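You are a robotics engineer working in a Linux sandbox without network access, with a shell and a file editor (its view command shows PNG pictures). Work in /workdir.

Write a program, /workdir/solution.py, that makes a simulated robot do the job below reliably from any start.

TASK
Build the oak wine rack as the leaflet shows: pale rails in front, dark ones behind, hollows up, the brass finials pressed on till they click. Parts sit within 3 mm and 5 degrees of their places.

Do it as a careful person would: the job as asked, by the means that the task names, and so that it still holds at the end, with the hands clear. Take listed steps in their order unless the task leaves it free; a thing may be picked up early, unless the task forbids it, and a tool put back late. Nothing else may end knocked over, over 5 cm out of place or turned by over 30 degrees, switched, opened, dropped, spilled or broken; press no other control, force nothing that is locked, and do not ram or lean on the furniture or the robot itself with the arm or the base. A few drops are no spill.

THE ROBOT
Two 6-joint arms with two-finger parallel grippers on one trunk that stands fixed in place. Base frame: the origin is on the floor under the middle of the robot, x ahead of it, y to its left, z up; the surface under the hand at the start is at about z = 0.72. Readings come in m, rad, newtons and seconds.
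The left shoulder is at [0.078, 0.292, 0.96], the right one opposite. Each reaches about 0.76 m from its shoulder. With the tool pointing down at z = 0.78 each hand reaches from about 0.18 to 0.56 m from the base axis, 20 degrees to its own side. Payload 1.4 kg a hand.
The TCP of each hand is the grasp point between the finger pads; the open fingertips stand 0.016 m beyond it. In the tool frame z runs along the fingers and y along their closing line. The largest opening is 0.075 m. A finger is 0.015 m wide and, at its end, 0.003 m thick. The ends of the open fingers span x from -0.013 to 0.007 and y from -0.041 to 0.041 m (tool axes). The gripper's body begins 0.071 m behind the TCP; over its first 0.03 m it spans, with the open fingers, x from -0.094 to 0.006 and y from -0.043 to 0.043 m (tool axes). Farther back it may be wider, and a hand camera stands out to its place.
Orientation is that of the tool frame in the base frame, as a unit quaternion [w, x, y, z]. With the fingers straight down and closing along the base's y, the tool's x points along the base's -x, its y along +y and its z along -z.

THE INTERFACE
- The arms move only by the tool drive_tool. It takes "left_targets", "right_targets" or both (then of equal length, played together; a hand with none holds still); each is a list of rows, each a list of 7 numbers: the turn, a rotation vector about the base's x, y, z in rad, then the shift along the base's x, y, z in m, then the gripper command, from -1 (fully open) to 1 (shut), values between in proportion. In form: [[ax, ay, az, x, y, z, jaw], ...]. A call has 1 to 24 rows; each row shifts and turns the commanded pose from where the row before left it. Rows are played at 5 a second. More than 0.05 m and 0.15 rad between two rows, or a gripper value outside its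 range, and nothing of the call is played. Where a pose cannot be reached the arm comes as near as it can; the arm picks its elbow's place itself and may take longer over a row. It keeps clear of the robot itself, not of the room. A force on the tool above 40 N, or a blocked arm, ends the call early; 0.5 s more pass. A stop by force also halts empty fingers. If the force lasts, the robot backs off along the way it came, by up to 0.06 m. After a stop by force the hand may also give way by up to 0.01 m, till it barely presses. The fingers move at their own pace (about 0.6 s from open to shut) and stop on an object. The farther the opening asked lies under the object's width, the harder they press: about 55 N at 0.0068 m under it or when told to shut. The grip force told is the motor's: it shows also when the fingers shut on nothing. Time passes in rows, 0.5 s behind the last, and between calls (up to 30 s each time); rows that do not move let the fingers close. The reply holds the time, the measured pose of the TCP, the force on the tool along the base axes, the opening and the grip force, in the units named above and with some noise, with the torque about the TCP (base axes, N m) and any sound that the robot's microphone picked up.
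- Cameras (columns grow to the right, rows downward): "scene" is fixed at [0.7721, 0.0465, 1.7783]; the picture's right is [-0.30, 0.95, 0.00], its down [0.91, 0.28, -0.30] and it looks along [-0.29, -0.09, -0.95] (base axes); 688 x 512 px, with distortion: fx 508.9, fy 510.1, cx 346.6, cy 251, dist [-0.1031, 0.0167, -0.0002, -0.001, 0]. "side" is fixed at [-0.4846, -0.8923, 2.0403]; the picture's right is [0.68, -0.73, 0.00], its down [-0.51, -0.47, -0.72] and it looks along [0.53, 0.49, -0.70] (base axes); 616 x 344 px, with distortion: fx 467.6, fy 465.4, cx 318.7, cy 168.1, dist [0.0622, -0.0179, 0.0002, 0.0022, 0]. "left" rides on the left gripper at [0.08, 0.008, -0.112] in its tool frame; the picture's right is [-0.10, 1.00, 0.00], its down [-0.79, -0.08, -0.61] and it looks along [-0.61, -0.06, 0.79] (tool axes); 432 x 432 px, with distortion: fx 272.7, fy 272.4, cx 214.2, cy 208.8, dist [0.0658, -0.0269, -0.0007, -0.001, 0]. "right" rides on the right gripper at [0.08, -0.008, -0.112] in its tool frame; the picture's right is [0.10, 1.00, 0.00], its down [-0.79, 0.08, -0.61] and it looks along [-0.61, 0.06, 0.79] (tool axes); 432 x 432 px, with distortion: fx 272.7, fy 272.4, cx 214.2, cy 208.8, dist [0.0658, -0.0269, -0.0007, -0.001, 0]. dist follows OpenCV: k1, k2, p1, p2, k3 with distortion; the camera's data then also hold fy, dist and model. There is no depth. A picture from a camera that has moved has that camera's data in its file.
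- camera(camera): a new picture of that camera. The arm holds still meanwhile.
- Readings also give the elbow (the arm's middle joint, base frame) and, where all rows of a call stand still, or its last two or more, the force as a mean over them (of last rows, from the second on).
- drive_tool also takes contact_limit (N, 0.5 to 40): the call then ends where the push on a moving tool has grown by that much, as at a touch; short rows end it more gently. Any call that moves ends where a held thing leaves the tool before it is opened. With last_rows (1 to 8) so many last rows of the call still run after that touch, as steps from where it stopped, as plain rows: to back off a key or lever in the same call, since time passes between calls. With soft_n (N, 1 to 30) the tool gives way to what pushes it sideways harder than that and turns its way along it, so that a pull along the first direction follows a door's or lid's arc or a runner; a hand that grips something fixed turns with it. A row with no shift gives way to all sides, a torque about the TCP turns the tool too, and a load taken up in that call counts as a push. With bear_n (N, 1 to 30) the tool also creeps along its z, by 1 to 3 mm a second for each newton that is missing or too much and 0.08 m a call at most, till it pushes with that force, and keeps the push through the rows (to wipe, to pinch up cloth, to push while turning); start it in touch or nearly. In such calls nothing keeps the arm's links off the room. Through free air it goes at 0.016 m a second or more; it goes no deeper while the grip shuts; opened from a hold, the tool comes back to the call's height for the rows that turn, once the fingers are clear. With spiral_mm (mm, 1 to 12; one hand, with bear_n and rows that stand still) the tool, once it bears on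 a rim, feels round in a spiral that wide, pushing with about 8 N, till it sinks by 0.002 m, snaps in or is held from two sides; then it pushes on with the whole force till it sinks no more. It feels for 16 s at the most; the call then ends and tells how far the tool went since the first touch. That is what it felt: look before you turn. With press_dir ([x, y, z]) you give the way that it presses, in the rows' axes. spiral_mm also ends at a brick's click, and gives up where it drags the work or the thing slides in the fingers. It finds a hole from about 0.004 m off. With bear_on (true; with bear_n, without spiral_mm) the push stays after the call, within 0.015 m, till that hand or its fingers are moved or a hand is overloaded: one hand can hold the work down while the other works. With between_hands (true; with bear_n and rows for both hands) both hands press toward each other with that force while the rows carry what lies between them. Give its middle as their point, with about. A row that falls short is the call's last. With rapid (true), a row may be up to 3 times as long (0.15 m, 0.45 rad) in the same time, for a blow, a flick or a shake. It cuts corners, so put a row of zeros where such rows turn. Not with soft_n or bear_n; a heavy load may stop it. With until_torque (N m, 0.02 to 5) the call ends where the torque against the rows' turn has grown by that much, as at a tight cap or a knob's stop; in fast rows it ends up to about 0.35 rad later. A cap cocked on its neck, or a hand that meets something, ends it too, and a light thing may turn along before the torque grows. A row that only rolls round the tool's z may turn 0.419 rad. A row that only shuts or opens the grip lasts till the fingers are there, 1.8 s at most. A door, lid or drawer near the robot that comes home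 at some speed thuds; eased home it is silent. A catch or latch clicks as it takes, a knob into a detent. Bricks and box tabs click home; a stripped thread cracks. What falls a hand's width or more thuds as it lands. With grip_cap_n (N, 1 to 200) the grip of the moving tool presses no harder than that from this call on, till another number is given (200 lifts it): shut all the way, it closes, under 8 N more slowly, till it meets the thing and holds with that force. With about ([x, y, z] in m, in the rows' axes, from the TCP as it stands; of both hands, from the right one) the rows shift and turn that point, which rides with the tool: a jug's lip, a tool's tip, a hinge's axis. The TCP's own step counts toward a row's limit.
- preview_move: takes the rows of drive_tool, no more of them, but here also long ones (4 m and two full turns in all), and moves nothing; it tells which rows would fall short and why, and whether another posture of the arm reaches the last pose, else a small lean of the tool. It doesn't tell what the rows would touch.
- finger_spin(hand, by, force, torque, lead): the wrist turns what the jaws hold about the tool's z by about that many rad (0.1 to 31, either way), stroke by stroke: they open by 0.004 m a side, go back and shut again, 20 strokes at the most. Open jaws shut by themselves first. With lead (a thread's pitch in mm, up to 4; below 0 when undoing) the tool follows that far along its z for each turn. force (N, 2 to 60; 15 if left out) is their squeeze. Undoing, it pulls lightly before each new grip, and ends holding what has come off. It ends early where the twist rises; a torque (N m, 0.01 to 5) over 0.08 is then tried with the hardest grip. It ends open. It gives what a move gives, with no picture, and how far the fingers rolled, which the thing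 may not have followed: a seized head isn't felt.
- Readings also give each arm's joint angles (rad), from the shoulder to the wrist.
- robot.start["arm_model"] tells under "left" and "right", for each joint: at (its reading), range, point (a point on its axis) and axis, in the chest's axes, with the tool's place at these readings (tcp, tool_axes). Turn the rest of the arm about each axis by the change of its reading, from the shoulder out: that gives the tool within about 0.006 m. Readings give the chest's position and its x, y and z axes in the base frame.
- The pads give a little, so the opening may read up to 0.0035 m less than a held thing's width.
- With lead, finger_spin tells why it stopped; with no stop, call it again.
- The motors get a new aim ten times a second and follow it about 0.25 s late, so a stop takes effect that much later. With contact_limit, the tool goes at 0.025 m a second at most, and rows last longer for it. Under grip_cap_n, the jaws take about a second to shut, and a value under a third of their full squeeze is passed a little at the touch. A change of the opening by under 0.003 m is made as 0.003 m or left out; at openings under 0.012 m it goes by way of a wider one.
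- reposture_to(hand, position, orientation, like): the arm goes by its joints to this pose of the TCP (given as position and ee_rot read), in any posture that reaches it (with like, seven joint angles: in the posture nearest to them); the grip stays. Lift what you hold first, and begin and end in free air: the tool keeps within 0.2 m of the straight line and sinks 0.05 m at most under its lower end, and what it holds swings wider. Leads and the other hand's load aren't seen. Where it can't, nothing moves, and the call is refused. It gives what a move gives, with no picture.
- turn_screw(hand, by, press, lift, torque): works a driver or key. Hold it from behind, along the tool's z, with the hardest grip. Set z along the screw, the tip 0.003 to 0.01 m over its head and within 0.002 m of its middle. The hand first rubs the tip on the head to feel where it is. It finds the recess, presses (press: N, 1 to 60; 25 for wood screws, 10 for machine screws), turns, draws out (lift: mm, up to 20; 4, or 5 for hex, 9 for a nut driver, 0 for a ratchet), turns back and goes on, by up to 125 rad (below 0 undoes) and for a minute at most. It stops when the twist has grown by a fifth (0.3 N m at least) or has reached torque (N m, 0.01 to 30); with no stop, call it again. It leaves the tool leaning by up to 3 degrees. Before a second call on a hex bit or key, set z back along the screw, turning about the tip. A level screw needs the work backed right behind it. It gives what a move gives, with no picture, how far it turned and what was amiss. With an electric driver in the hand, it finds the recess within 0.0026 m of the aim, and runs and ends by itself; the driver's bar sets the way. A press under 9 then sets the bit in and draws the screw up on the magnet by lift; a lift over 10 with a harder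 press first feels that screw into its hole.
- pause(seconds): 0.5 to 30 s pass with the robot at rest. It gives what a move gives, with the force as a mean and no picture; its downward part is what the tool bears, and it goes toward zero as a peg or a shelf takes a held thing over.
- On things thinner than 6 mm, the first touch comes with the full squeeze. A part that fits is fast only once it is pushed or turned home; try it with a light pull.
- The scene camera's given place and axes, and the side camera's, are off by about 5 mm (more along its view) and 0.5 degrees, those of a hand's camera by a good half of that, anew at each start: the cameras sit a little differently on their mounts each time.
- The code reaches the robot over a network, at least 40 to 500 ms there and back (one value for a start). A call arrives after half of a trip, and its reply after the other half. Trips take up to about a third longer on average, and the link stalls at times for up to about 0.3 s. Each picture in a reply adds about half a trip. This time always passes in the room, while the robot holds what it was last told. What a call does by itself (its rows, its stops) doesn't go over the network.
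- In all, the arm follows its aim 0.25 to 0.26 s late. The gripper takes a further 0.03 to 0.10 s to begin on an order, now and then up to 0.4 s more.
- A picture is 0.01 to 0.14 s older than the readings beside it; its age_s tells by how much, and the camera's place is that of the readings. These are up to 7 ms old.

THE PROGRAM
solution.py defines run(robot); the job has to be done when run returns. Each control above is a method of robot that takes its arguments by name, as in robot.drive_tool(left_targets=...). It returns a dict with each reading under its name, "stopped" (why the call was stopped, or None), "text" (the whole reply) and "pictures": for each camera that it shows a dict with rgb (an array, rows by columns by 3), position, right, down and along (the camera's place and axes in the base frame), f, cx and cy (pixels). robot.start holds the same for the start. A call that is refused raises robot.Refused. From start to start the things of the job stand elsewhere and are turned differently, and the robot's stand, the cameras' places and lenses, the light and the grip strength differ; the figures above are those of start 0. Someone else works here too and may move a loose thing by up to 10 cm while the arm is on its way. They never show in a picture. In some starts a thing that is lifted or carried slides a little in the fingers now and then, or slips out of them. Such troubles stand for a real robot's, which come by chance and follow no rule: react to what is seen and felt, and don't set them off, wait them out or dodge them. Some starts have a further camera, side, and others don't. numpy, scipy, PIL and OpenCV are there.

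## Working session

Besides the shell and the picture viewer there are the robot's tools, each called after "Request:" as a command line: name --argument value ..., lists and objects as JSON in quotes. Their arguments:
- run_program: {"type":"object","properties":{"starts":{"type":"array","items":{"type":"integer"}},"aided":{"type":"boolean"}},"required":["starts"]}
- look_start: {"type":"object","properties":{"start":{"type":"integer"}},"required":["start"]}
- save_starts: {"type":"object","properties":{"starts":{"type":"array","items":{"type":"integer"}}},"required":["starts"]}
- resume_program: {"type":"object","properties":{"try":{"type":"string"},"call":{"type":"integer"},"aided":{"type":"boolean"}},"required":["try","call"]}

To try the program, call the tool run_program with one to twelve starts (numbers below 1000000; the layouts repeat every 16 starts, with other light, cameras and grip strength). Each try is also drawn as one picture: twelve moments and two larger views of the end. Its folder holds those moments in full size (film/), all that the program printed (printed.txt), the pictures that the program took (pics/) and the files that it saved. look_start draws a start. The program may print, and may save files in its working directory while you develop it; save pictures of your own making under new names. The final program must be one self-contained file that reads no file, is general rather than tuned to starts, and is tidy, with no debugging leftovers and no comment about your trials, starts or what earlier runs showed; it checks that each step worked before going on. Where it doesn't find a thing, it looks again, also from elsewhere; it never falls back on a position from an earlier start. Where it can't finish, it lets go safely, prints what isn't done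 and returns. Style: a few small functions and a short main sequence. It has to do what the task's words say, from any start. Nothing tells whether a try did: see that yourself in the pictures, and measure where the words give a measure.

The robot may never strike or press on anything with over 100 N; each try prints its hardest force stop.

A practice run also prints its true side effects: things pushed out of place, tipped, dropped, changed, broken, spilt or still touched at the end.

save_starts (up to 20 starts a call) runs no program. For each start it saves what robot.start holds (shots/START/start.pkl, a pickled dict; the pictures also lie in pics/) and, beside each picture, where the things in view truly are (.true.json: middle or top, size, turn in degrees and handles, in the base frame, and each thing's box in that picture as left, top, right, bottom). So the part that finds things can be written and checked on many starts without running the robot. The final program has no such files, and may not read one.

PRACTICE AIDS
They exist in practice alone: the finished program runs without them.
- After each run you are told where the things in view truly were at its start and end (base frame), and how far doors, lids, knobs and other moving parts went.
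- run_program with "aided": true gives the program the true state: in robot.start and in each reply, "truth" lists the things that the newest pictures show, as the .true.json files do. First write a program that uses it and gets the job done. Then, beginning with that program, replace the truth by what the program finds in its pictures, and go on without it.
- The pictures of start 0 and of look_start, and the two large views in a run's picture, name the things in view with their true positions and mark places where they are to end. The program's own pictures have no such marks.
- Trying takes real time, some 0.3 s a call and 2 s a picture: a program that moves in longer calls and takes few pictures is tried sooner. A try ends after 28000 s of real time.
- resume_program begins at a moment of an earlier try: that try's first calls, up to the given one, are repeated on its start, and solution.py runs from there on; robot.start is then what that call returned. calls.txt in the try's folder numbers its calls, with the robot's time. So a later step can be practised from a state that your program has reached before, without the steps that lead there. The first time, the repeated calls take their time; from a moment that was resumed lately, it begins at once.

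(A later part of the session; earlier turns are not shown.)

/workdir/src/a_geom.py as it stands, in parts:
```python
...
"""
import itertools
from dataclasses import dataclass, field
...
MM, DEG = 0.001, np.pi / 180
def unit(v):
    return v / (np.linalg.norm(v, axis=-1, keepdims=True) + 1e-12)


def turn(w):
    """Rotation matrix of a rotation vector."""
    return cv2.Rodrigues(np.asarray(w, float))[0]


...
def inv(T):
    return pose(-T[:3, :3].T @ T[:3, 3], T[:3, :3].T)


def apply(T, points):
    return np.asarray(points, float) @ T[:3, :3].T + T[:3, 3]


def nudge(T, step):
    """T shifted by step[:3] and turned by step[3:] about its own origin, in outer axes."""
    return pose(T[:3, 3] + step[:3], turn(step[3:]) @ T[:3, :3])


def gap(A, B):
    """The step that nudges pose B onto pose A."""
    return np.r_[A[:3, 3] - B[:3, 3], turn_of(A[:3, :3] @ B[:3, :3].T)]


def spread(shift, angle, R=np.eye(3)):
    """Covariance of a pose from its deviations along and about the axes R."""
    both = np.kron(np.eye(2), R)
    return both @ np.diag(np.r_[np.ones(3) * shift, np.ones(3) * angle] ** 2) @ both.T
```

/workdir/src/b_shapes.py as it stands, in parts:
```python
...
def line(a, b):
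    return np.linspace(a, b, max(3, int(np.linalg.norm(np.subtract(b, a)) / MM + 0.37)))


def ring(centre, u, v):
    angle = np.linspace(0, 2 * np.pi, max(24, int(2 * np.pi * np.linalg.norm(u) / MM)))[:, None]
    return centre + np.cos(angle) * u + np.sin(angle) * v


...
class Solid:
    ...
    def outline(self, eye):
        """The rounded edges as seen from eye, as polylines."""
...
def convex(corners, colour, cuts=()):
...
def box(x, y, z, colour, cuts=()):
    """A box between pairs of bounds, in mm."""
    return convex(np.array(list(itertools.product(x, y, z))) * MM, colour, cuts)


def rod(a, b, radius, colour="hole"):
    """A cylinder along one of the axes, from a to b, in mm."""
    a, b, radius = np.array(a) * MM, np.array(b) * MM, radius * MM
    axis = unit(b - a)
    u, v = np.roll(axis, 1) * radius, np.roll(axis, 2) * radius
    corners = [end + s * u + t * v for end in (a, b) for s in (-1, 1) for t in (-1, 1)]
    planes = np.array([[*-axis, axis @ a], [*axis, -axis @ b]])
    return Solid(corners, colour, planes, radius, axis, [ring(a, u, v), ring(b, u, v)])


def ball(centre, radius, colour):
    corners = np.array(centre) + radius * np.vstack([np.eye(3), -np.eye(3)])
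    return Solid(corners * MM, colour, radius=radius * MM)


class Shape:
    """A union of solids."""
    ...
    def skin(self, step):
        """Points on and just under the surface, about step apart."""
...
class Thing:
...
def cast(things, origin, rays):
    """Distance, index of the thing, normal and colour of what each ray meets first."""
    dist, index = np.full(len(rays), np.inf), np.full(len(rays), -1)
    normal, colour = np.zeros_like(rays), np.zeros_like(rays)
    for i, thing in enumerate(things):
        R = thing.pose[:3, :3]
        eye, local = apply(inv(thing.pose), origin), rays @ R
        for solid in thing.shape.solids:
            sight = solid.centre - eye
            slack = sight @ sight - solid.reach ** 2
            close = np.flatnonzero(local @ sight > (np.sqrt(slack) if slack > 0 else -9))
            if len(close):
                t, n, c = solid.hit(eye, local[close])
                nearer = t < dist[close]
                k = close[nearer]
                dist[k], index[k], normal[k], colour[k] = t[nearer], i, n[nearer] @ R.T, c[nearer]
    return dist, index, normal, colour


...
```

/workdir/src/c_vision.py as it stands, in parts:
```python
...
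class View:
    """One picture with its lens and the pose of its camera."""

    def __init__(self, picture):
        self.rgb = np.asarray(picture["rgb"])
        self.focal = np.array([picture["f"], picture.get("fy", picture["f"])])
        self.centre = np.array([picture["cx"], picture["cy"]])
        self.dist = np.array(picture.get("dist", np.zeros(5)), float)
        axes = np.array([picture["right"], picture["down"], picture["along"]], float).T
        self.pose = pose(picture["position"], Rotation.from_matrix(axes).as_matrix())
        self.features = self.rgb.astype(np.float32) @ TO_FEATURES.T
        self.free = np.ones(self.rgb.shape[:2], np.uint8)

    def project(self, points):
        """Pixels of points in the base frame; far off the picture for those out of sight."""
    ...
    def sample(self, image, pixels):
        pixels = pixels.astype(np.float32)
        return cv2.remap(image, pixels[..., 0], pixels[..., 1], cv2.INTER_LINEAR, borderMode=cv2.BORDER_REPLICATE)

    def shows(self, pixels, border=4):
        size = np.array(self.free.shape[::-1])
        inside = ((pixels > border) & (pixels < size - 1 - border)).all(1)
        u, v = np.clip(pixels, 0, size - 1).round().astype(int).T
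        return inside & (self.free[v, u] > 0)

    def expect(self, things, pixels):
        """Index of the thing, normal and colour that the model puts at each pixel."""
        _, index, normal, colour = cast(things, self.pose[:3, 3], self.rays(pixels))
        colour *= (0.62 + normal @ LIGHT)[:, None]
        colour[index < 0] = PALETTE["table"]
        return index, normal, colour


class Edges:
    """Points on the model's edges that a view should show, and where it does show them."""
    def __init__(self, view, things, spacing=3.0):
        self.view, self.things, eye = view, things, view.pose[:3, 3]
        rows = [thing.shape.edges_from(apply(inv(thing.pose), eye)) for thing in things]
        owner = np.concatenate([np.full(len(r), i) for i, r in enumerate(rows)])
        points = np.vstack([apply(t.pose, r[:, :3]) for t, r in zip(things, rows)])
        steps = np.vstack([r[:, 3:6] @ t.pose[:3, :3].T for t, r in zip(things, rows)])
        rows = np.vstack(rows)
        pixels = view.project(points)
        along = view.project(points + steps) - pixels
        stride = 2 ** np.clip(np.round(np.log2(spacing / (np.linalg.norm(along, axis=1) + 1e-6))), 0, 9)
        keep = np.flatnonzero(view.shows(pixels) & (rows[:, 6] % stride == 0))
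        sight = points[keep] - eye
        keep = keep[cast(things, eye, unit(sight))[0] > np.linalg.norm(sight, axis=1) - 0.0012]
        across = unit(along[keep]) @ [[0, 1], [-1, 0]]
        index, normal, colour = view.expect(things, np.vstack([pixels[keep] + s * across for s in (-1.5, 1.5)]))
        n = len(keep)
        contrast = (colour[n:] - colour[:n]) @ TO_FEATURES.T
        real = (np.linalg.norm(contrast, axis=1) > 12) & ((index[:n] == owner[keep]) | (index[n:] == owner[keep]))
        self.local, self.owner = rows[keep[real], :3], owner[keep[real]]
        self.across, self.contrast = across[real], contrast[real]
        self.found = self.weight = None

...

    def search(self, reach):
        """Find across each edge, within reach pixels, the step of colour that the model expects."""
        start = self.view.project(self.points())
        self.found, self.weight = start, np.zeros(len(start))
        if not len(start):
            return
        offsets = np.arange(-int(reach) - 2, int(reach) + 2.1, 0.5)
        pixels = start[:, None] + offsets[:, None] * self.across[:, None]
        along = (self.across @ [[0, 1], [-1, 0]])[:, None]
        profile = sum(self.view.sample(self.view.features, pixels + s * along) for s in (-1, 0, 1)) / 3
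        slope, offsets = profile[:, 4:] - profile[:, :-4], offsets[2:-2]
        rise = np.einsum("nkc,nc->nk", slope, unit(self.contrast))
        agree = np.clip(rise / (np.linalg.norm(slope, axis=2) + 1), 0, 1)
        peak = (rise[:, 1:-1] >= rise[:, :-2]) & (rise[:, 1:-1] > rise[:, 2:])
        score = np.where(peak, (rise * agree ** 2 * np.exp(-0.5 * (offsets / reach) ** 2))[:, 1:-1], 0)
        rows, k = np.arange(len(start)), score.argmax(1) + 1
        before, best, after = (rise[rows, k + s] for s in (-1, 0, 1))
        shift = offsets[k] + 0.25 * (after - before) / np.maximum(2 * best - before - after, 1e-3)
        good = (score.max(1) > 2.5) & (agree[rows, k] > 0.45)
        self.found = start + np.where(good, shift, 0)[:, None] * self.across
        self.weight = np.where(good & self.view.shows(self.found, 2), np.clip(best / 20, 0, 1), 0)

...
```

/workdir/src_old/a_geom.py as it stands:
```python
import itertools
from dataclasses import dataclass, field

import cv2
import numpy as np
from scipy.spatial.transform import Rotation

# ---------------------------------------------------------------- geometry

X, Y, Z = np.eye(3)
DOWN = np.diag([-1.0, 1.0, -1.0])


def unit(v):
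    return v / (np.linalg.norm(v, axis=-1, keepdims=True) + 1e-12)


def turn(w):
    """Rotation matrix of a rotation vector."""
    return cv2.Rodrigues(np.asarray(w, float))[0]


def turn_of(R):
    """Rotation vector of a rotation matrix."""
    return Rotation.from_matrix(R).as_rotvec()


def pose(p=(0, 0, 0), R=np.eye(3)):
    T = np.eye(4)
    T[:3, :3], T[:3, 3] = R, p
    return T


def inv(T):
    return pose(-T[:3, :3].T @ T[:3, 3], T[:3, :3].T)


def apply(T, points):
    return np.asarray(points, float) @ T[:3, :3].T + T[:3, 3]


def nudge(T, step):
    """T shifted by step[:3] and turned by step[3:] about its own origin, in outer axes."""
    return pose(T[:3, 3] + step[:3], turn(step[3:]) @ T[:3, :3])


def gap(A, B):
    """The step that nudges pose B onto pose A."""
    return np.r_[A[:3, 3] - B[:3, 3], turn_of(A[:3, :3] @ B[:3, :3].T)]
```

```bash
cd /workdir && export OMP_NUM_THREADS=1 && cat > src/d_belief.py <<'E'
# ---------------------------------------------------------------- estimation


class Belief:
    """One Gaussian over everything that the pictures correct, six numbers to a slot."""

    def __init__(self, slots):
        self.mean, self.cov, self.used = np.zeros(6 * slots), np.zeros((6 * slots, 6 * slots)), 0

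    def slot(self, cov):
        self.used += 6
        slot = slice(self.used - 6, self.used)
        self.fade(slot, 0, cov)
        return slot

    def fade(self, slot, keep, cov):
        """Keep only a share of what a slot has learnt, and add uncertainty."""
        self.mean[slot] *= keep
        self.cov[slot] *= keep
        self.cov[:, slot] *= keep
        self.cov[slot, slot] += cov


class Frame:
    """A thing or camera with an uncertain pose, at rest or riding on a carrier."""

    def __init__(self, belief, guess, cov, carrier=None, kind=None, shape=None):
        self.belief, self.kind, self.shape, self.slot = belief, kind, shape, belief.slot(cov)
        self.guess, self.carrier = guess, carrier

    def reset(self, guess, cov, carrier=None):
        self.belief.fade(self.slot, 0, cov)
        self.guess, self.carrier = guess, carrier

    def loosen(self, cov):
        self.belief.fade(self.slot, 1, cov)

    @property
    def local(self):
        return nudge(self.guess, self.belief.mean[self.slot])

    @property
    def pose(self):
        return self.carrier.pose @ self.local if self.carrier else self.local

    def motion(self):
        """The frame's twist about the origin for a change of each number in the belief."""
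        twists = self.carrier.motion() if self.carrier else np.zeros((6, len(self.belief.mean)))
        R = self.carrier.pose[:3, :3] if self.carrier else np.eye(3)
        twists[:, self.slot] = np.block([[R, np.cross(self.pose[:3, 3], R.T).T], [0 * R, R]])
        return twists


def fit(belief, views, things, reaches=(12, 7, 4, 2.5, 2)):
    """Correct the belief till the model's edges lie on those in the views; returns the edges."""
    prior, cov = belief.mean.copy(), belief.cov
    for reach in reaches:
        for view in views:
            view.pose = view.camera.pose
        edges = [Edges(view, things, 5 if reach > 5 else 3) for view in views]
        motions = np.array([thing.motion() for thing in things])
        slopes = [e.slopes(motions - e.view.camera.motion()) for e in edges]
        for e, J in zip(edges, slopes):
            e.search(np.minimum(reach, 2 + 2.5 * np.sqrt(((J @ cov) * J).sum(1))))
        J, begun = np.vstack(slopes), belief.mean.copy()
        misfit, weight, width = (np.concatenate(a) for a in zip(*[(e.misfit(), e.weight, e.reach) for e in edges]))
        for _ in range(4):
            left = misfit - J @ (belief.mean - begun)
            w = weight / (width ** 2 / 4 + 2 * left ** 2)
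            H = J.T @ (J * w[:, None])
            posterior = np.linalg.solve(np.eye(len(H)) + cov @ H, cov)
            belief.mean = prior + posterior @ (J.T @ (w * left) + H @ (belief.mean - prior))
    belief.cov = (posterior + posterior.T) / 2
    for view in views:
        view.pose = view.camera.pose
    return edges


def support(edges, thing=None):
    """How many of a thing's edge points were in view, and the share that was found in place."""
    hits = np.concatenate([e.hits()[e.owned_by(thing)] for e in edges])
    return len(hits), hits.sum() / max(len(hits), 1)
E
cat > src/e_kit.py <<'E'
# ---------------------------------------------------------------- the kit (mm, from the leaflet)

PEGS = [(x, y) for x in (80, -80) for y in (110, -110)]


def peg(x, y, foot, top, colour):
    return [rod((x, y, foot), (x, y, top - 2), 5, colour), rod((x, y, top - 2), (x, y, top), 3.5, colour)]


def base_shape():
    """The mat with the jig, the base board and its dowels; the origin is on the mat under the board's middle."""
    solids = [box((-210, 120), (-374, 374), (-18, 0), "grey"), box((-99.7, 99.7), (-124.7, 124.7), (0, 15.8), "green")]
    for s in (-1, 1):
        solids += [box((s * 101, s * 110), (-14, 14), (0, 8), "pale"), box((-14, 14), (s * 126, s * 135), (0, 8), "pale")]
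        for t in (-1, 1):
            solids += peg(s * 80, t * 110, 15.8, 58, "pale")
            solids += [box((s * 101, s * 110), (t * 101, t * 135), (0, 8), "pale"),
                       box((s * 76, s * 101), (t * 126, t * 135), (0, 8), "pale"),
                       box((-183, -143), (s * 110 + t * 46, s * 110 + t * 54), (0, 9), "pale")]
    return Shape(solids)


def rail_shape(colour, half):
    radius = (half ** 2 + 12 ** 2) / 24
    cuts = [rod((s * 110, 0, -12), (s * 110, 0, 12), 5.5) for s in (-1, 1)]
    cuts += [rod((s * 48, -12, radius), (s * 48, 12, radius), radius, colour) for s in (-1, 1)]
    lips = [line(np.array([x, -12, 12]) * MM, np.array([x, 12, 12]) * MM) for s in (-1, 1) for x in (s * 48 - half, s * 48 + half)]
    return Shape([box((-125, 125), (-12, 12), (-12, 12), colour, cuts)], lips)


BASE = base_shape()
SHAPES = {
    "pale rail": rail_shape("pale", 16.25),
    "dark rail": rail_shape("dark", 28.6),
    "post": Shape([rod((0, 0, -34), (0, 0, 34), 12, "oak", [rod((0, 0, -34), (0, 0, -14), 5.5)]), *peg(0, 0, 34, 76, "oak")]),
    "tie": Shape([box((-92, 92), (-12, 12), (-4, 4), "green", [rod((x, 0, -4), (x, 0, 4), 5.5) for x in (-80, 80)])]),
    "finial": Shape([rod((0, 0, -15), (0, 0, -5), 11, "brass", [rod((0, 0, -15), (0, 0, -5), 5.2)]), ball((0, 0, 5), 10.5, "brass")]),
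}
E
cat > src/f_body.py <<'E'
# ---------------------------------------------------------------- the robot's body

AXES = np.array([Z, Y, Y, Y, Z, X])
LINKS = np.array([[20, 0, 0], [0, 0, 264], [245, 0, 60], [74, 0, 0], [0, 0, 0], [166.3, 0, -44]]) * MM
TOOL = np.array([-Z, Y, X]).T
LIMITS = np.array([[-2.5, -1.53, -1.33, -1.535, -1.535, -2.059], [2.5, 2.05, 1.48, 1.535, 1.535, 2.059]])
PLAY = np.array([3.5, 1, 1, 1, 2.5, 1.5]) * 1e-3
BALLS = np.array([(1, 0, 0, z, 38) for z in (0, 55, 110, 165, 215)] + [(2, 0, 0, 0, 52), (2, 35, 0, 45, 45)]
                 + [(2, x, 0, 60, 36) for x in (85, 125, 165, 205)]
                 + [(3, 0, 0, 0, 44), (3, 40, 0, 30, 35), (3, 74, 0, 62, 40), (4, 0, 0, 0, 40), (4, 40, 0, 0, 36)])
FINGER = [[(6.5, 0, 16), (-7, 0, 16), (6.5, 3, 16), (-7, 3, 16), (6.5, 0, -12), (-28, 0, -12), (6.5, 7.5, -12), (-28, 7.5, -12)],
          [(6.5, 0, -12), (-28, 0, -12), (6.5, 7.5, -12), (-28, 7.5, -12), (6.5, 25, -56), (-70, 25, -56),
           (6.5, 0, -75), (-72, 0, -75), (6.5, 25, -75), (-72, 25, -75)]]


def link_poses(q):
    """The poses of the six links and the tool at rows of joint angles, seen from the arm's foot."""
    q = np.atleast_2d(q)
    poses, R, p = np.tile(np.eye(4), (7, len(q), 1, 1)), np.eye(3), np.zeros(3)
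    for i, axis in enumerate(AXES):
        R = R @ Rotation.from_rotvec(q[:, i, None] * axis).as_matrix()
        poses[i, :, :3, :3], poses[i, :, :3, 3] = R, p
        p = p + R @ LINKS[i]
    poses[6, :, :3, :3], poses[6, :, :3, 3] = R @ TOOL, p
    return poses


def solve_joints(tools):
    """Rows of joint angles for tool poses seen from the arm's foot; NaN out of reach."""
    R = tools[..., :3, :3] @ TOOL.T
    x, y, z = np.moveaxis(tools[..., :3, 3] - R @ LINKS[5], -1, 0)
    swing = np.arctan2(y, x)
    c, s = np.cos(swing)[..., None], np.sin(swing)[..., None]
    ahead, side = c * R[..., 0, :] + s * R[..., 1, :], c * R[..., 1, :] - s * R[..., 0, :]
    pitch, yaw = np.arctan2(-R[..., 2, 0], ahead[..., 0]), np.arcsin(np.clip(side[..., 0], -1, 1))
    x, z = np.hypot(x, y) - LINKS[0, 0] - LINKS[3, 0] * np.cos(pitch), z + LINKS[3, 0] * np.sin(pitch)
    upper, fore = LINKS[1, 2], np.linalg.norm(LINKS[2])
    with np.errstate(invalid="ignore"):
        bend = np.arccos((x * x + z * z - upper ** 2 - fore ** 2) / (2 * upper * fore))
    shoulder = np.arctan2(x, z) - np.arctan2(fore * np.sin(bend), upper + fore * np.cos(bend))
    elbow = bend - np.arctan2(LINKS[2, 0], LINKS[2, 2])
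    return np.stack([swing, shoulder, elbow, pitch - shoulder - elbow, yaw, np.arctan2(-side[..., 2], side[..., 1])], -1)


def margin(q):
    """How far rows of joint angles are from the nearest limit."""
    return np.nan_to_num(np.minimum(q - LIMITS[0], LIMITS[1] - q).min(-1), nan=-9.0)


@functools.lru_cache(None)
def hand_shape(opening):
    """The gripper with its camera at an opening in mm, in the tool's frame."""
    fingers = [convex((np.array(piece) + [0, opening / 2, 0]) * [MM, s * MM, MM], "black") for piece in FINGER for s in (-1, 1)]
    return Shape(fingers + [box((-94, 6), (-43, 43), (-101, -68), "black"), box((0, 70), (-12, 12), (-114, -98), "black"),
                            ball((84, 0, -116), 22, "black")])


@functools.lru_cache(None)
def skin_of(shape):
    """Points on a shape, about 8 mm apart."""
    points = shape.skin(8 * MM)
    return points[np.unique(np.round(points / (6 * MM)), axis=0, return_index=True)[1]]
E
python - <<'E'
import re
p='/workdir/src/b_shapes.py';s=open(p).read()
s=s.replace('def rod(a, b, radius, colour="hole"):','def rod(a, b, radius, colour="hole", cuts=()):').replace('[ring(a, u, v), ring(b, u, v)])','[ring(a, u, v), ring(b, u, v)], cuts)')
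s=s.replace('''        R = thing.pose[:3, :3]
        eye, local = apply(inv(thing.pose), origin), rays @ R''','''        T = thing.pose
        R = T[:3, :3]
        eye, local = apply(inv(T), origin), rays @ R''')
open(p,'w').write(s)
p='/workdir/src/a_geom.py';s=open(p).read()
s=s.replace('import itertools','import functools\nimport itertools');open(p,'w').write(s)
p='/workdir/src/c_vision.py';s=open(p).read()
i=s.index('    def search(self, reach)')
s=s[:i]+'''    def owned_by(self, thing):
        return np.array([thing in (None, other) for other in self.things])[self.owner]

    def search(self, reach):
        """Find across each edge, within its reach in pixels, the step of colour that the model expects."""
        start = self.view.project(self.points())
        self.found, self.weight, self.reach = start, np.zeros(len(start)), reach * np.ones(len(start))
        if not len(start):
            return
        offsets = np.arange(-int(self.reach.max()) - 2, int(self.reach.max()) + 2.1, 0.5)
        pixels = start[:, None] + offsets[:, None] * self.across[:, None]
        along = (self.across @ [[0, 1], [-1, 0]])[:, None]
        profile = sum(self.view.sample(self.view.features, pixels + s * along) for s in (-1, 0, 1)) / 3
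        slope, offsets = profile[:, 4:] - profile[:, :-4], offsets[2:-2]
        rise = np.einsum("nkc,nc->nk", slope, unit(self.contrast))
        agree = np.clip(rise / (np.linalg.norm(slope, axis=2) + 1), 0, 1)
        peak = (rise[:, 1:-1] >= rise[:, :-2]) & (rise[:, 1:-1] > rise[:, 2:])
        far = np.abs(offsets) / self.reach[:, None]
        score = np.where(peak, (rise * agree ** 2 * np.exp(-0.5 * far ** 2) * (far < 1.2))[:, 1:-1], 0)
        rows, k = np.arange(len(start)), score.argmax(1) + 1
        before, best, after = (rise[rows, k + s] for s in (-1, 0, 1))
        shift = offsets[k] + 0.25 * (after - before) / np.maximum(2 * best - before - after, 1e-3)
        good = (score.max(1) > 2.5) & (agree[rows, k] > 0.45)
        self.found = start + np.where(good, shift, 0)[:, None] * self.across
        self.weight = np.where(good & self.view.shows(self.found, 2), np.clip(best / 20, 0, 1), 0)

    def misfit(self):
        """Pixels by which each edge was found off the model."""
        return ((self.found - self.view.project(self.points())) * self.across).sum(1)

    def hits(self):
        return (self.weight > 0) & (np.abs(self.misfit()) < 1.2)

    def slopes(self, motions):
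        """Pixels by which each point moves across its edge under the given twists of each thing."""
        points, view = self.points(), self.view
        p = apply(inv(view.pose), points)
        a = self.across * view.focal / p[:, 2:]
        slope = np.c_[a, -(a * p[:, :2]).sum(1) / p[:, 2]] @ view.pose[:3, :3].T
        return np.einsum("ni,nij->nj", np.c_[slope, np.cross(points, slope)], motions[self.owner])
'''
s=s.replace('''    def __init__(self, picture):
        self.rgb = np.asarray(picture["rgb"])''','''    def __init__(self, picture, camera=None):
        self.rgb, self.camera = np.asarray(picture["rgb"]), camera''')
s=s.replace('''    def expect(self''','''    def hide(self, things):
        """Mark what the things may cover, with some pixels to spare."""
        for thing in things:
            T = thing.pose
            for solid in thing.shape.solids:
                if solid.radius:
                    points = apply(T, solid.outline(apply(inv(T), self.pose[:3, 3]))[0][::12])
                else:
                    points = apply(T, solid.corners)
                points = points[apply(inv(self.pose), points)[:, 2] > 0.011]
                if len(points) > 2:
                    hull = cv2.convexHull(self.project(points).round().astype(np.int32))
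                    cv2.fillConvexPoly(self.free, hull, 0)
                    cv2.polylines(self.free, [hull], True, 0, 7)

    def expect(self''')
s=s.replace("        self.found = self.weight = None","        self.found = self.weight = self.reach = None")
open(p,'w').write(s)
E
cat > src/g_arm.py <<'E'
# ---------------------------------------------------------------- one arm


def read_pose(reply, side):
    w, x, y, z = reply[side + "_ee_rot"]
    return pose(reply[side + "_position"], Rotation.from_quat([x, y, z, w]).as_matrix())


def finger_edges(view, tool, opening):
    """The outer edges of a hand's fingers in its own camera's view."""
    edges = Edges(view, [tool], None)
    corners = np.array([[6.1, 0, 13.9], [6.1, 2.4, 13.9], [6.1, 7.2, -12.5], [6.1, 25.1, -56.1]]) * MM + Y * opening / 2
    shares = [np.linspace(0.4, 0.6, 3), np.linspace(0.08, 0.92, 14), np.linspace(0.08, 0.85, 22)]
    rows = np.array([[*(a + (b - a) * share), *(b - a)] for a, b, some in zip(corners, corners[1:], shares) for share in some])
    rows = np.vstack([rows, rows * [1, -1, 1, -1, 1, -1]])
    return rows


class Arm:
    """What is known of one arm: its command, its reading, and how both differ from the truth."""

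    def __init__(self, belief, start, side):
        self.belief, self.side, self.sign = belief, side, 1 if side == "left" else -1
        chest = np.round(start["chest position"], 3)
        self.foot = pose(chest + np.multiply(start["arm_model"][side]["point"][0], (1, 1, 0)))
        self.stand = Frame(belief, self.foot, spread(10 * MM, 0.7 * DEG))
        self.offsets = belief.slot(np.eye(6) * (2 * DEG) ** 2)
        self.drift = belief.slot(np.diag(DRIFT ** 2))
        self.mount = inv(read_pose(start, side)) @ View(start["pictures"][side]).pose
        self.camera = Frame(belief, self.mount, spread(3 * MM, 0.3 * DEG), self)
        self.q = solve_joints(inv(self.foot) @ read_pose(start, side))
        self.aim, self.slack, self.held = self.q.copy(), np.zeros(6), None
        self.opening = self.asked = start[side + "_gripper_width"]

    def read(self, tool):
        """Take in a reading of the tool's pose."""
        q = solve_joints(inv(self.foot) @ tool)
        moved = np.abs(q - self.q)
        keep = np.exp(-np.linalg.norm(moved) / 2)
        self.belief.fade(self.drift, keep, np.diag((1 - keep ** 2) * DRIFT ** 2 + (0.3 * np.minimum(moved, PLAY)) ** 2))
        self.slack, self.q = np.clip(self.slack - (q - self.q), -PLAY, PLAY), q

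    @property
    def error(self):
        """True joint angles less the read ones."""
        return self.belief.mean[self.offsets] + self.belief.mean[self.drift] + self.slack

    def links(self, q):
        """True poses of the links and the tool at rows of read joint angles."""
        return self.stand.pose @ link_poses(q + self.error)

    @property
    def pose(self):
        return self.links(self.q)[6, 0]

    def joints_for(self, tools):
        """The readings at which the tool truly has these poses."""
        return solve_joints(inv(self.stand.pose) @ tools) - self.error

    def motion(self):
        twists, links = self.stand.motion(), self.links(self.q)[:6, 0]
        axes = np.einsum("nij,nj->ni", links[:, :3, :3], AXES)
        twists[:, self.offsets] = twists[:, self.drift] = np.c_[np.cross(links[:, :3, 3], axes), axes].T
        return twists

    def body(self, q=None, opening=None):
        """The arm's links and hand as things."""
        links = self.links(self.q if q is None else q)[:, 0]
        hand = hand_shape(round((self.opening if opening is None else opening) / MM))
        return [Thing("arm", shape, links[i]) for i, shape in LINK_SHAPES.items()] + [Thing("hand", hand, links[6])]
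E
cat >> src/f_body.py <<'E'


LINK_SHAPES = {i: Shape([ball(row[1:4], row[4], "black") for row in BALLS if row[0] == i]) for i in range(1, 5)}
DRIFT = np.array([2, 2, 2, 3, 3, 3]) * 1e-3
E
cat > lib.py <<'E'
import glob,pickle,time,sys
for _f in sorted(glob.glob('/workdir/src/*.py')): exec(compile(open(_f).read(),_f,'exec'))
np.set_printoptions(precision=2,suppress=True,linewidth=200)
def draw(E,sc=2):
    v=E.view;im=v.rgb[...,::-1].copy();m=(v.free==0);b=m^(cv2.erode(m.astype(np.uint8),np.ones((3,3)))>0);im[b]=(0,255,0)
    im=cv2.resize(im,None,fx=sc,fy=sc,interpolation=cv2.INTER_CUBIC);px=v.project(E.points());r=E.misfit()
    for p,w,e in zip(px,E.weight,r): cv2.circle(im,tuple((((p+0.5)*sc-0.5)*16).astype(int).tolist()),12,(255,0,255) if w==0 else (255,255,0) if abs(e)<1.2 else (0,0,255),-1,cv2.LINE_AA,4)
    return im
def tile(ims,cols):
    h=max(i.shape[0] for i in ims);w=max(i.shape[1] for i in ims);o=np.zeros(((len(ims)+cols-1)//cols*h,cols*w,3),np.uint8)
    for k,i in enumerate(ims): o[k//cols*h:k//cols*h+i.shape[0],k%cols*w:k%cols*w+i.shape[1]]=i
    return o
def nominal(O):
    L=[]
    for s,k in[(1,'pale rail'),(-1,'dark rail')]:
        L+=[(k,pose(O+np.array([-20,s*y,12])*MM)) for y in(180,236,292)]
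        L+=[('post',pose(O+np.array([x,s*352,34])*MM)) for x in(80,18,-44,-106)]
        L+=[('tie',pose(O+np.array([-163,s*110,13])*MM,turn(Z*np.pi/2)))]
        L+=[('finial',pose(O+np.array([-183,s*y,15])*MM)) for y in(245,300)]
    return L
def origin(s):
    import json
    t=json.load(open(f'/workdir/shots/{s%16}/pics/000_scene.true.json'))['things']
    p=[x['centre'] for x in t if x['name']=='pale neck rail']
    return np.array([p[0][0]+0.02,min(q[1] for q in p)-0.18,0.738])
E
cat > t8.py <<'E'
exec(open('lib.py').read())
for s in (0,1):
    L=pickle.load(open(f'runs/004_start{s}/log.pkl','rb'));st=L['start'];O=origin(s)
    B=Belief(32);arms={k:Arm(B,st,k) for k in('left','right')}
    things=[Frame(B,pose(O),spread(0,0),None,'base',BASE)]+[Frame(B,T,spread([2*MM,2*MM,.2*MM],[.002,.002,.02*(k[-1]!='t')]),None,k,SHAPES[k]) for k,T in nominal(O)]
    cam=Frame(B,View(st['pictures']['scene']).pose,spread(6*MM,0.6*DEG))
    def view(c,name):
        v=View(c,cam if name=='scene' else arms[name].camera)
        if name!='scene': arms[name].read(v.pose@inv(arms[name].mount))
        v.pose=v.camera.pose;v.hide([t for a in arms.values() for t in a.body()[(4 if a.side==name else 0):]]);return v
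    ims=[];n=0
    E=fit(B,[view(st['pictures']['scene'],'scene')],things);ims.append(draw(E[0],1.25));print(support(E))
    for k in arms:
        v=view(st['pictures'][k],k);best=None;m0,c0=B.mean.copy(),B.cov.copy();t0=time.time()
        E=fit(B,[v],things,(30,20,12,7,4,2.5,2));print(k,support(E),time.time()-t0);ims.append(draw(E[0]))
    for e in L['log']:
        if e['kind']=='move':
            for k,a in arms.items(): a.read(read_pose(e['o'],k))
        else:
            q0=arms[e['side']].q;v=view(e['c'],e['cam']);a=arms[e['side']];T0=a.pose;t0=time.time();E=fit(B,[v],things);d=gap(a.pose,T0);n+=1
            print(e['cam'],support(E)[0],round(support(E)[1],2),d*1e3,(a.q-q0)*1e3,round(time.time()-t0,2))
            if n in(1,5,30):ims.append(draw(E[0],1.25 if n==1 else 2))
    cv2.imwrite(f'v/m{s}.png',tile(ims,3))
    for a in arms.values():print(a.error/DEG,B.mean[a.stand.slot]*1e3,B.mean[a.camera.slot]*1e3)
E
python t8.py
```

```text
(2035, np.float64(0.8855036855036855))
left (1153, np.float64(0.8941890719861232)) 0.34961676597595215
right (1998, np.float64(0.45095095095095095)) 0.4856991767883301
scene 2054 0.88 [ 0.1  -0.1  -0.05 -0.23  0.37  0.16] [0. 0. 0. 0. 0. 0.] 0.42
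left 1361 0.96 [-1.69  4.92  2.83  1.78 11.47 -4.06] [-0.79 -1.56  1.9  -1.48  2.49  1.56] 0.29
left 809 0.91 [-1.09  0.04 -2.1   0.96 -1.56 -0.77] [-0.16 -2.36  4.05 -2.61 -1.96  1.24] 0.24
left 832 0.79 [-1.46  0.26  0.39  1.87  5.45  6.66] [ 0.33  0.27  1.34 -0.29 -6.28  1.43] 0.27
left 1087 0.85 [ 1.13  0.08  0.45  1.46 -6.84 -3.45] [-0.45 -1.56  1.43 -0.56  2.92  0.91] 0.24
left 1156 0.86 [ 0.02 -0.02  0.44 -0.58  0.48  1.47] [ 0.89 -0.39  0.59 -0.36 -0.68  2.21] 0.25
left 412 0.87 [-0.68  0.65 -1.28  3.31  2.87  2.74] [ 0.05 -2.46  5.02 -4.36 -2.54  1.35] 0.19
left 531 0.84 [-0.43 -0.67 -0.62 -1.02  1.84 -3.36] [-0.06  0.54 -1.82  2.01 -0.52  1.  ] 0.22
left 910 0.96 [-0.48  0.98  0.25 -1.14  1.1  -0.12] [ 0.04 -0.33 -0.8  -0.49  2.71  2.49] 0.22
left 1136 0.85 [-0.43 -0.17 -1.55  3.18 -1.35 -1.51] [-0.68 -0.3  -0.03  2.52  2.9  -0.05] 0.26
left 677 0.9 [-0.51  0.99 -0.92  5.21  0.43 -0.24] [-0.81  1.54 -3.99  1.99  1.67  1.36] 0.22
left 992 0.88 [-0.2  -0.14 -0.11 -0.66  1.81 -0.29] [-1.05 -1.26  1.43 -1.19  0.15  0.99] 0.27
left 879 0.88 [ 0.44 -0.09  0.68  0.38 -2.29  0.71] [-0.48  1.09 -0.97  2.31 -0.14  0.95] 0.21
left 1056 0.88 [-0.13  0.88 -1.02  3.34  3.44 -4.9 ] [-0.16 -1.03  1.99 -2.2  -0.86  3.67] 0.28
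left 1026 0.93 [ 0.02  0.11  0.65 -0.7  -0.33  0.22] [-0.51  0.51 -1.05  0.49  2.7   1.3 ] 0.25
left 956 0.8 [-0.2  -1.27 -0.72 -1.56 -1.16 -2.2 ] [-0.72  2.54 -5.65  5.11  2.35  2.78] 0.24
left 464 0.94 [ 0.19  1.93 -1.43  1.17  4.03  6.27] [ 1.36  1.72 -4.25  2.65 -0.15  2.74] 0.2
left 915 0.75 [-1.28 -0.92  0.27 -0.15  0.94 -6.55] [-2.46  0.03 -1.2   1.81 -2.75 -0.03] 0.23
left 1098 0.93 [ 0.41  0.94  0.5   0.26 -0.41  1.5 ] [ 0.6  -1.12  0.8  -2.13  0.09  3.69] 0.28
left 364 0.86 [-0.49  0.43 -1.39  2.33  2.93  1.85] [ 1.06 -1.53  1.67  0.41 -5.76  3.58] 0.18
left 1200 0.94 [ 0.69 -0.01  0.1   0.35 -2.35  0.6 ] [-0.39 -1.53  2.89 -2.65  1.14  0.33] 0.28
right 1371 0.92 [ -1.64  21.44 -15.15 -28.25  58.56  -3.31] [ 0.62  1.56 -2.83  1.42  1.55  0.3 ] 0.3
right 1508 0.89 [  5.6    1.62  -6.29 -53.88  62.01   6.81] [-0.31 -2.01  2.   -2.39  1.13  0.31] 0.33
right 495 0.12 [-1.79  1.92 -0.92  0.49  1.29  9.15] [-0.12  1.26 -3.12  0.92  1.29  1.05] 0.19
right 1297 0.58 [ -0.76   2.92 -20.31  -8.08  -2.55  -1.75] [ 0.94 -1.55  3.3  -1.98  0.78  0.36] 0.3
right 1132 0.91 [-2.01  0.69 -2.26 -1.94 12.51  0.68] [-0.19 -1.87  1.81  1.14  0.37 -0.66] 0.27
right 725 0.27 [-3.7   1.37 -2.54  2.2  14.02 11.42] [-0.91  2.31 -2.97  0.48  1.96 -2.57] 0.23
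right 1203 0.12 [ 2.18  1.28 -3.53  1.79 -2.52  0.95] [ 0.14  1.59 -3.03 -0.12  1.    1.25] 0.27
right 130 0.55 [-2.2   1.33 -2.35 -2.82  7.44  6.82] [ -0.32   4.66 -10.17   4.36   2.87  -0.01] 0.15
right 1132 0.86 [  1.26  -5.51  -5.36 -15.19  -0.53 -18.27] [-0.41 -1.66  3.5  -3.63  1.84 -1.04] 0.3
right 820 0.8 [-0.19  2.05 -0.82  0.21  1.97 -1.88] [ 2.96 -0.91  0.99  1.81 -1.08  4.55] 0.22
right 791 0.84 [ -2.17  -0.24  -0.26 -24.64   3.73  11.97] [-1.53  1.73 -0.96  0.69  1.5   0.17] 0.23
right 1151 0.88 [  0.86  -1.78  -3.61  -3.64   3.56 -16.1 ] [ 0.19  2.66 -4.57  1.63  1.18 -0.36] 0.27
right 460 0.27 [-1.8   1.65 -1.63 -3.4   4.7  10.63] [-0.11 -0.34 -1.77 -1.48  0.97 -1.02] 0.19
right 1143 0.81 [ -5.6   -3.4    3.15 -14.37   9.24   1.24] [-0.66  3.46 -0.09 -1.85  1.39 -0.62] 0.27
right 1175 0.86 [  4.77   2.97  -0.17  13.08 -14.82 -10.28] [ 1.81 -1.13  1.88  0.53  0.2   1.76] 0.26
right 1197 0.19 [ 0.48  1.19  1.14  0.39 -6.74  4.45] [-0.42  0.52 -0.65 -2.2   2.29  2.77] 0.3
right 1318 0.89 [  0.77  -2.16  -4.88 -10.05   5.38  -9.8 ] [ 0.25  3.74 -6.67  3.35  2.53 -0.29] 0.26
right 829 0.58 [ -2.44  -5.6   -6.47 -25.13  14.09   2.28] [-0.04 -0.48  0.78 -1.19  0.96 -0.25] 0.25
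right 828 0.73 [ -0.39  -1.65  -1.63 -19.65  -3.59   8.15] [-0.83  0.6  -0.57 -1.31  1.56 -0.01] 0.23
right 1178 0.81 [ -0.09   1.9    1.5    8.65  -2.48 -12.92] [-0.93  1.69 -1.27 -0.21  1.48 -0.88] 0.25
[ 0.02  1.   -0.14  1.05 -0.28  3.22] [  3.    -1.7   -3.26  -2.03 -17.76   2.17] [-3.77 -1.48  2.1  -1.55 -0.92  1.77]
[-1.86 -2.49 -1.31  5.35 -2.01 -1.1 ] [ 10.77  -2.6  -17.21  22.85  25.62  51.15] [ 1.62 -2.89 -2.73  5.43 -1.56  1.68]
(1853, np.float64(0.9066378845116028))
left (1138, np.float64(0.8945518453427065)) 0.3402562141418457
right (710, np.float64(0.9253521126760563)) 0.2958235740661621
scene 1863 0.9 [ 0.3  -0.12  0.07 -0.57  1.06  0.06] [0. 0. 0. 0. 0. 0.] 0.35
left 1425 0.96 [-4.48 -5.33 -4.12 -2.22 -3.79 -2.51] [ 0.5   0.48 -4.93  5.5   0.9   0.97] 0.29
left 1028 0.85 [-1.87  1.69 -0.78 -2.58 -3.62 -0.06] [-0.31  1.03 -1.89  4.89  3.    1.17] 0.24
left 1341 0.82 [-1.59  0.68  0.39  4.12  2.35  5.08] [ 2.18 -0.99 -0.08  3.65  2.36  3.  ] 0.34
left 1404 0.89 [ 0.24 -0.4   0.17  0.96 -2.63 -3.62] [-0.14 -0.92 -1.23  1.13  1.05  2.31] 0.3
left 1447 0.86 [ 0.32  0.3   0.46 -1.41 -0.75  1.21] [-0.4   0.45 -1.16  3.85  0.98 -0.35] 0.29
left 619 0.88 [-0.77 -0.1  -1.19  1.31  2.58  0.28] [ 0.46 -1.6   0.12  0.45  0.04  0.4 ] 0.21
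left 1159 0.85 [-0.28 -0.29 -0.14  0.94  0.65 -0.22] [-0.45 -1.9   1.27  2.55  1.86  0.37] 0.29
left 1422 0.86 [ 0.44 -0.42 -0.03 -3.07  0.19  0.28] [ 0.34 -2.26  2.56 -3.26 -0.73  2.02] 0.3
left 951 0.93 [-1.15  1.15 -1.84  6.88  1.21  1.12] [ 0.01  0.38 -2.65  1.87  2.28  0.47] 0.25
left 1600 0.88 [-0.69 -0.41 -0.11 -2.48  1.26  0.78] [ 1.19 -2.09  0.58  3.76 -1.04  4.87] 0.33
left 1128 0.87 [ 0.26 -0.63  0.35 -2.13 -1.96 -0.96] [ 0.06  0.3  -1.5   3.58  1.01  1.72] 0.27
left 1599 0.9 [-0.43  0.7  -1.26  2.52  2.82 -1.73] [ 0.03 -1.81 -0.32  2.95 -0.48  0.73] 0.32
left 1017 0.93 [ 0.46  0.21  0.94 -1.14 -1.5  -0.22] [ 2.74 -2.27  0.63 -0.35 -1.16  1.7 ] 0.24
left 1163 0.82 [ 0.26 -1.06  0.03 -2.02 -1.91 -0.66] [ 0.14 -3.79  3.8  -3.61 -0.6   1.5 ] 0.25
left 1186 0.83 [-0.26  0.82 -0.46  1.71  2.56 -0.56] [-0.96 -1.59  1.41  2.74  1.01  1.61] 0.25
left 1139 0.95 [-0.35  0.29  0.29 -0.43  1.05  0.16] [ 0.65 -2.43  2.1  -0.83 -1.4   1.62] 0.26
left 907 0.86 [-1.05  0.3  -0.67  2.17  3.11 -1.79] [-0.19 -2.14  2.3   1.4   1.    1.32] 0.23
left 1270 0.94 [ 0.58  0.01 -0.2  -0.12 -1.6   1.76] [ 1.28  1.09 -1.32  2.9  -0.52  1.21] 0.26
left 1262 0.95 [-0.19  0.18  0.16  3.3  -0.28  0.22] [ 0.   -0.86 -0.93  0.89  1.57  0.99] 0.25
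left 1689 0.87 [ 0.4   0.12  0.4  -0.89  0.49  2.6 ] [-2.78 -3.76  3.56  1.16  2.97  2.46] 0.35
right 1272 0.13 [  3.92  10.37  -2.46 -22.04  -4.37   5.41] [ 1.41 -2.91  4.84 -2.71  1.6   0.32] 0.28
right 1189 0.06 [-0.72 -3.15 -0.73 -5.05 -2.22 -5.15] [-2.1   1.18 -0.66  1.26 -0.36  0.36] 0.27
right 668 0.89 [ 1.96 -5.72 -0.08 -6.08 -2.82 -1.21] [ 0.71  5.13 -5.85  1.21 -0.4   1.7 ] 0.25
right 1362 0.91 [-0.27 -1.97  5.82 -2.76 -7.92 -2.79] [ 0.52  3.95 -6.23  1.6  -0.34  0.01] 0.31
right 1232 0.88 [-3.68 -3.76 -3.76 -3.01 17.37 -0.84] [ 0.22  6.16 -2.28  3.87 -0.68 -0.24] 0.28
right 805 0.32 [  2.97   3.59   6.99  14.33 -17.95  -6.76] [ 0.11 -3.09  5.77 -1.53  1.77  0.48] 0.21
right 948 0.74 [  5.55  -5.64   7.84 -12.52 -15.54   2.15] [-1.46  2.9  -1.87 -0.59  2.02 -1.45] 0.26
right 1253 0.91 [-2.25  2.47  4.91  2.78  5.16 -3.35] [-0.49  4.5  -6.33 -0.05  0.25  0.51] 0.27
right 1586 0.77 [ 5.28 -2.61 -0.74 -3.25 -4.47  3.04] [-0.79  0.7   1.14 -4.55 -2.25  1.72] 0.3
right 1361 0.13 [-1.84 -1.94 -0.01 -5.98  4.63  1.7 ] [ 1.95 -1.48  3.74 -1.59  0.59  2.17] 0.26
right 1202 0.86 [-1.21  1.    9.56  1.11 -0.5  -5.23] [ 1.45  3.73 -5.51 -1.92 -0.48  2.99] 0.27
right 861 0.07 [-1.65  0.41  0.01 -0.92  4.33  3.71] [-0.68  3.52 -5.58  2.89 -0.31 -1.42] 0.23
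right 952 0.15 [-1.   -1.74 -1.18 -2.5   4.71  2.48] [ 0.24  3.75 -2.76  0.02 -3.05  2.34] 0.23
right 1556 0.74 [  4.98  -1.32  -1.9    1.16 -14.78  -0.25] [-3.4   1.58  0.25 -4.39 -0.28 -0.97] 0.3
right 1123 0.41 [  4.11   0.38   2.43  -1.87 -11.51   5.93] [ 0.   -0.34  3.42 -1.    1.95  0.05] 0.23
right 1129 0.77 [ 5.59 -2.28 -0.61 -4.6  -8.34 -2.9 ] [-0.03  2.52 -3.38  0.94 -1.97  0.36] 0.23
right 764 0.76 [-2.49  1.4   1.48  2.44  7.92 -0.17] [ 0.47  4.34 -7.55  1.83 -1.39 -1.34] 0.19
right 1554 0.74 [ 4.07 -3.76 -2.77 -2.99 -9.01 -1.15] [-0.53  2.33 -3.73  0.51  0.24 -1.96] 0.28
right 765 0.89 [-0.89  1.99  3.37  4.6  -2.3   0.98] [-0.34  5.76 -9.53  1.19  1.49  0.01] 0.21
right 656 0.78 [-3.49  1.62  0.76 -2.03  6.96  3.55] [ 2.59  3.14 -4.07 -1.52  3.42 -2.06] 0.19
[-0.07  0.26 -0.37 -2.65  0.01 -2.48] [-13.69   2.68  -0.76  -2.77  -1.68   0.17] [ 0.07  0.14  0.19  0.09 -0.09 -1.  ]
[ 1.32  1.68 -1.44  4.54 -1.08  0.71] [ 17.28  -1.1  -12.64   9.55 -17.64   4.06] [ 2.9  -1.2  -3.63  2.93 10.47  1.94]
```

```bash
cd /workdir && export OMP_NUM_THREADS=1 && python - <<'E'
p='/workdir/src/d_belief.py';s=open(p).read()
i=s.index('def fit(')
s=s[:i]+'''def fit(belief, views, things, reaches, start=0.0):
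    """Correct the belief, beginning start away from it, till the model's edges lie on those in the views."""
    prior, cov = belief.mean, belief.cov
    belief.mean = prior + start
    for reach in reaches:
        for view in views:
            view.pose = view.camera.pose
        edges = [Edges(view, things, 5 if reach > 5 else 3) for view in views]
        motions = np.array([thing.motion() for thing in things])
        slopes = [e.slopes(motions - e.view.camera.motion()) for e in edges]
        for e, J in zip(edges, slopes):
            e.search(np.minimum(reach, 2 + 3 * np.sqrt(np.abs(((J @ cov) * J).sum(1)))))
        J, begun = np.vstack(slopes), belief.mean
        misfit, weight, width = (np.concatenate(a) for a in zip(*[(e.misfit(), e.weight, e.reach) for e in edges]))
        for _ in range(4):
            left = misfit - J @ (belief.mean - begun)
            w = weight / (width ** 2 / 4 + 2 * left ** 2)
            H = J.T @ (J * w[:, None])
            posterior = np.linalg.solve(np.eye(len(H)) + cov @ H, cov)
            belief.mean = prior + posterior @ (J.T @ (w * left) + H @ (belief.mean - prior))
    belief.cov = (posterior + posterior.T) / 2
    for view in views:
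        view.pose = view.camera.pose
    return edges


def support(edges, thing=None):
    """The share of a thing's edge points that was found in place, or None if few were in view."""
    hits = np.concatenate([e.hits()[e.owned_by(thing)] for e in edges])
    return hits.mean() if len(hits) >= 20 else None


def best_fit(belief, views, things, watched=(), tries=6):
    """Fit, and again from other beginnings while a view or a watched thing agrees badly; keeps the best."""
    mean, cov, results = belief.mean, belief.cov, []
    random = np.random.default_rng(0)
    for k in range(tries):
        belief.mean, belief.cov = mean, cov * (1 if k == 0 else 2)
        start = random.multivariate_normal(0 * mean, cov, method="eigh", check_valid="ignore") if k > 1 else 0.0
        edges = fit(belief, views, things, (12, 7, 4, 2.5, 2) if k == 0 else (30, 20, 12, 7, 4, 2.5, 2), start)
        shares = [s for s in [support([e]) for e in edges] + [support(edges, thing) for thing in watched] if s is not None]
        results.append((np.mean(shares or [0]), belief.mean, belief.cov, edges))
        if min(shares, default=1) > 0.65:
            break
    share, belief.mean, belief.cov, edges = max(results, key=lambda result: result[0])
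    if share < 0.4:
        belief.mean, belief.cov = mean, cov
    for view in views:
        view.pose = view.camera.pose
    return edges
'''
open(p,'w').write(s)
s=open('t8.py').read()
s=s.replace("E=fit(B,[view(st['pictures']['scene'],'scene')],things)","E=best_fit(B,[view(st['pictures']['scene'],'scene')],things)").replace("E=fit(B,[v],things,(30,20,12,7,4,2.5,2))","E=best_fit(B,[v],things,tries=20)").replace("E=fit(B,[v],things);","E=best_fit(B,[v],things);")
s=s.replace("print(e['cam'],support(E)[0],round(support(E)[1],2),d*1e3,(a.q-q0)*1e3,round(time.time()-t0,2))","(e['cam']=='right') and print(e['cam'],round(support(E),2),d*1e3,round(time.time()-t0,2))")
open('t8.py','w').write(s)
E
python t8.py
```

```text
0.8855036855036855
left 0.8941890719861232 0.24970459938049316
right 0.8205833791964777 1.3358919620513916
right 0.92 [ 4.75  3.58 -0.61 12.95  3.18  0.69] 0.27
right 0.93 [ 1.02  0.44 -1.38  2.53  5.48  0.66] 0.32
right 0.88 [ 0.26 -2.39 -0.77 -5.67 -3.51 -1.87] 0.2
right 0.84 [ 1.48  0.42  1.92  2.98 -1.86 -0.22] 0.29
right 0.91 [-1.35  0.36  0.43  0.71  3.89  0.05] 0.32
right 0.79 [ 0.64  0.19 -0.08  0.77 -0.74  0.87] 0.23
right 0.86 [ 1.03  0.77  0.2   2.53 -5.01 -0.97] 0.33
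right 0.88 [-1.97 -1.08 -2.09 -4.53  7.46 -1.09] 0.19
right 0.87 [ 1.64  0.51 -1.13  3.39 -5.93 -0.07] 0.29
right 0.83 [-0.85 -0.19  0.4  -2.46  1.49  3.11] 0.25
right 0.86 [ 0.11  0.21 -0.51 -1.4   1.82 -2.32] 0.25
right 0.89 [-0.01 -0.39  1.24  2.33 -0.92 -2.73] 0.29
right 0.91 [-1.45 -0.15 -1.44 -4.51  4.21  2.56] 0.21
right 0.78 [ 0.22  0.31 -0.14 -0.27 -0.94 -2.28] 0.3
right 0.9 [ 0.45  0.75  0.96  1.2  -3.77  1.76] 0.29
right 0.81 [ 0.01 -0.38  0.26 -1.08  2.31 -2.53] 0.3
right 0.9 [ 1.03  0.76 -0.74  3.82 -2.01  1.6 ] 0.29
right 0.87 [-0.44 -0.72 -0.07 -2.21  2.05  1.22] 0.26
right 0.75 [-0.04 -0.17  0.16 -1.14  0.35 -1.23] 0.25
right 0.81 [ 0.65  0.91 -0.07  2.48 -3.4   0.41] 0.29
[ 0.    1.01 -0.18  1.11 -0.29  3.24] [  2.96  -1.78  -3.33  -1.69 -18.18   2.6 ] [-3.72 -1.46  2.14 -1.47 -1.14  1.83]
[ 0.69  1.33  0.39  2.48 -0.8  -1.03] [ 11.25  -1.95  -3.56   3.49 -28.56   0.92] [ 2.61 -2.19  0.49  1.34  4.43  0.41]
0.9066378845116028
left 0.8971880492091389 0.23249554634094238
right 0.923943661971831 0.21274137496948242
right 0.47 [ 23.34  37.52  11.84 -17.48 -25.37  -0.86] 2.34
right 0.43 [-14.61  10.07  16.81  36.06   8.34   9.76] 2.03
right 0.04 [0. 0. 0. 0. 0. 0.] 2.26
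right 0.01 [0. 0. 0. 0. 0. 0.] 2.76
right 0.42 [ -0.08  14.79  11.16 -37.32  15.06  -1.83] 2.67
right 0.49 [ 0.27 -1.37 -6.16 -2.97  4.44  0.35] 1.86
right 0.49 [ -1.59   5.6   -5.62 -21.9   -1.96  31.62] 1.91
right 0.01 [0. 0. 0. 0. 0. 0.] 2.47
right 0.44 [ 0.67  1.32 -5.33  5.91  0.11  7.36] 2.59
right 0.44 [  0.63  -0.22   4.27   0.4  -12.16  -5.34] 2.44
right 0.69 [ 13.77 -24.17 -38.92  -0.63 -24.37 -43.88] 2.04
right 0.01 [0. 0. 0. 0. 0. 0.] 1.52
right 0.16 [0. 0. 0. 0. 0. 0.] 1.58
right 0.03 [0. 0. 0. 0. 0. 0.] 1.95
right 0.77 [-4.88  0.85 -4.98  3.13 17.4  33.31] 0.15
right 0.46 [  5.69   4.68 -16.26 -13.79 -25.72 -32.72] 1.23
right 0.51 [ -3.4    5.51 -13.05  16.2   13.62 -35.28] 1.29
right 0.02 [0. 0. 0. 0. 0. 0.] 2.32
right 0.0 [0. 0. 0. 0. 0. 0.] 1.64
right 0.01 [0. 0. 0. 0. 0. 0.] 1.49
[ 0.56  1.36 -0.74 -2.64  0.13 -1.81] [-17.35  -0.84   2.07 -13.24  -8.97   0.69] [ 0.55  0.53  1.64  1.75  0.33 -0.88]
[ 25.54   7.04 -12.62  14.15  -1.48  -1.64] [ -10.     69.54 -101.84   40.16  -54.51 -507.83] [-10.41  -7.39 -61.52 -35.79  -3.59 -35.77]
```

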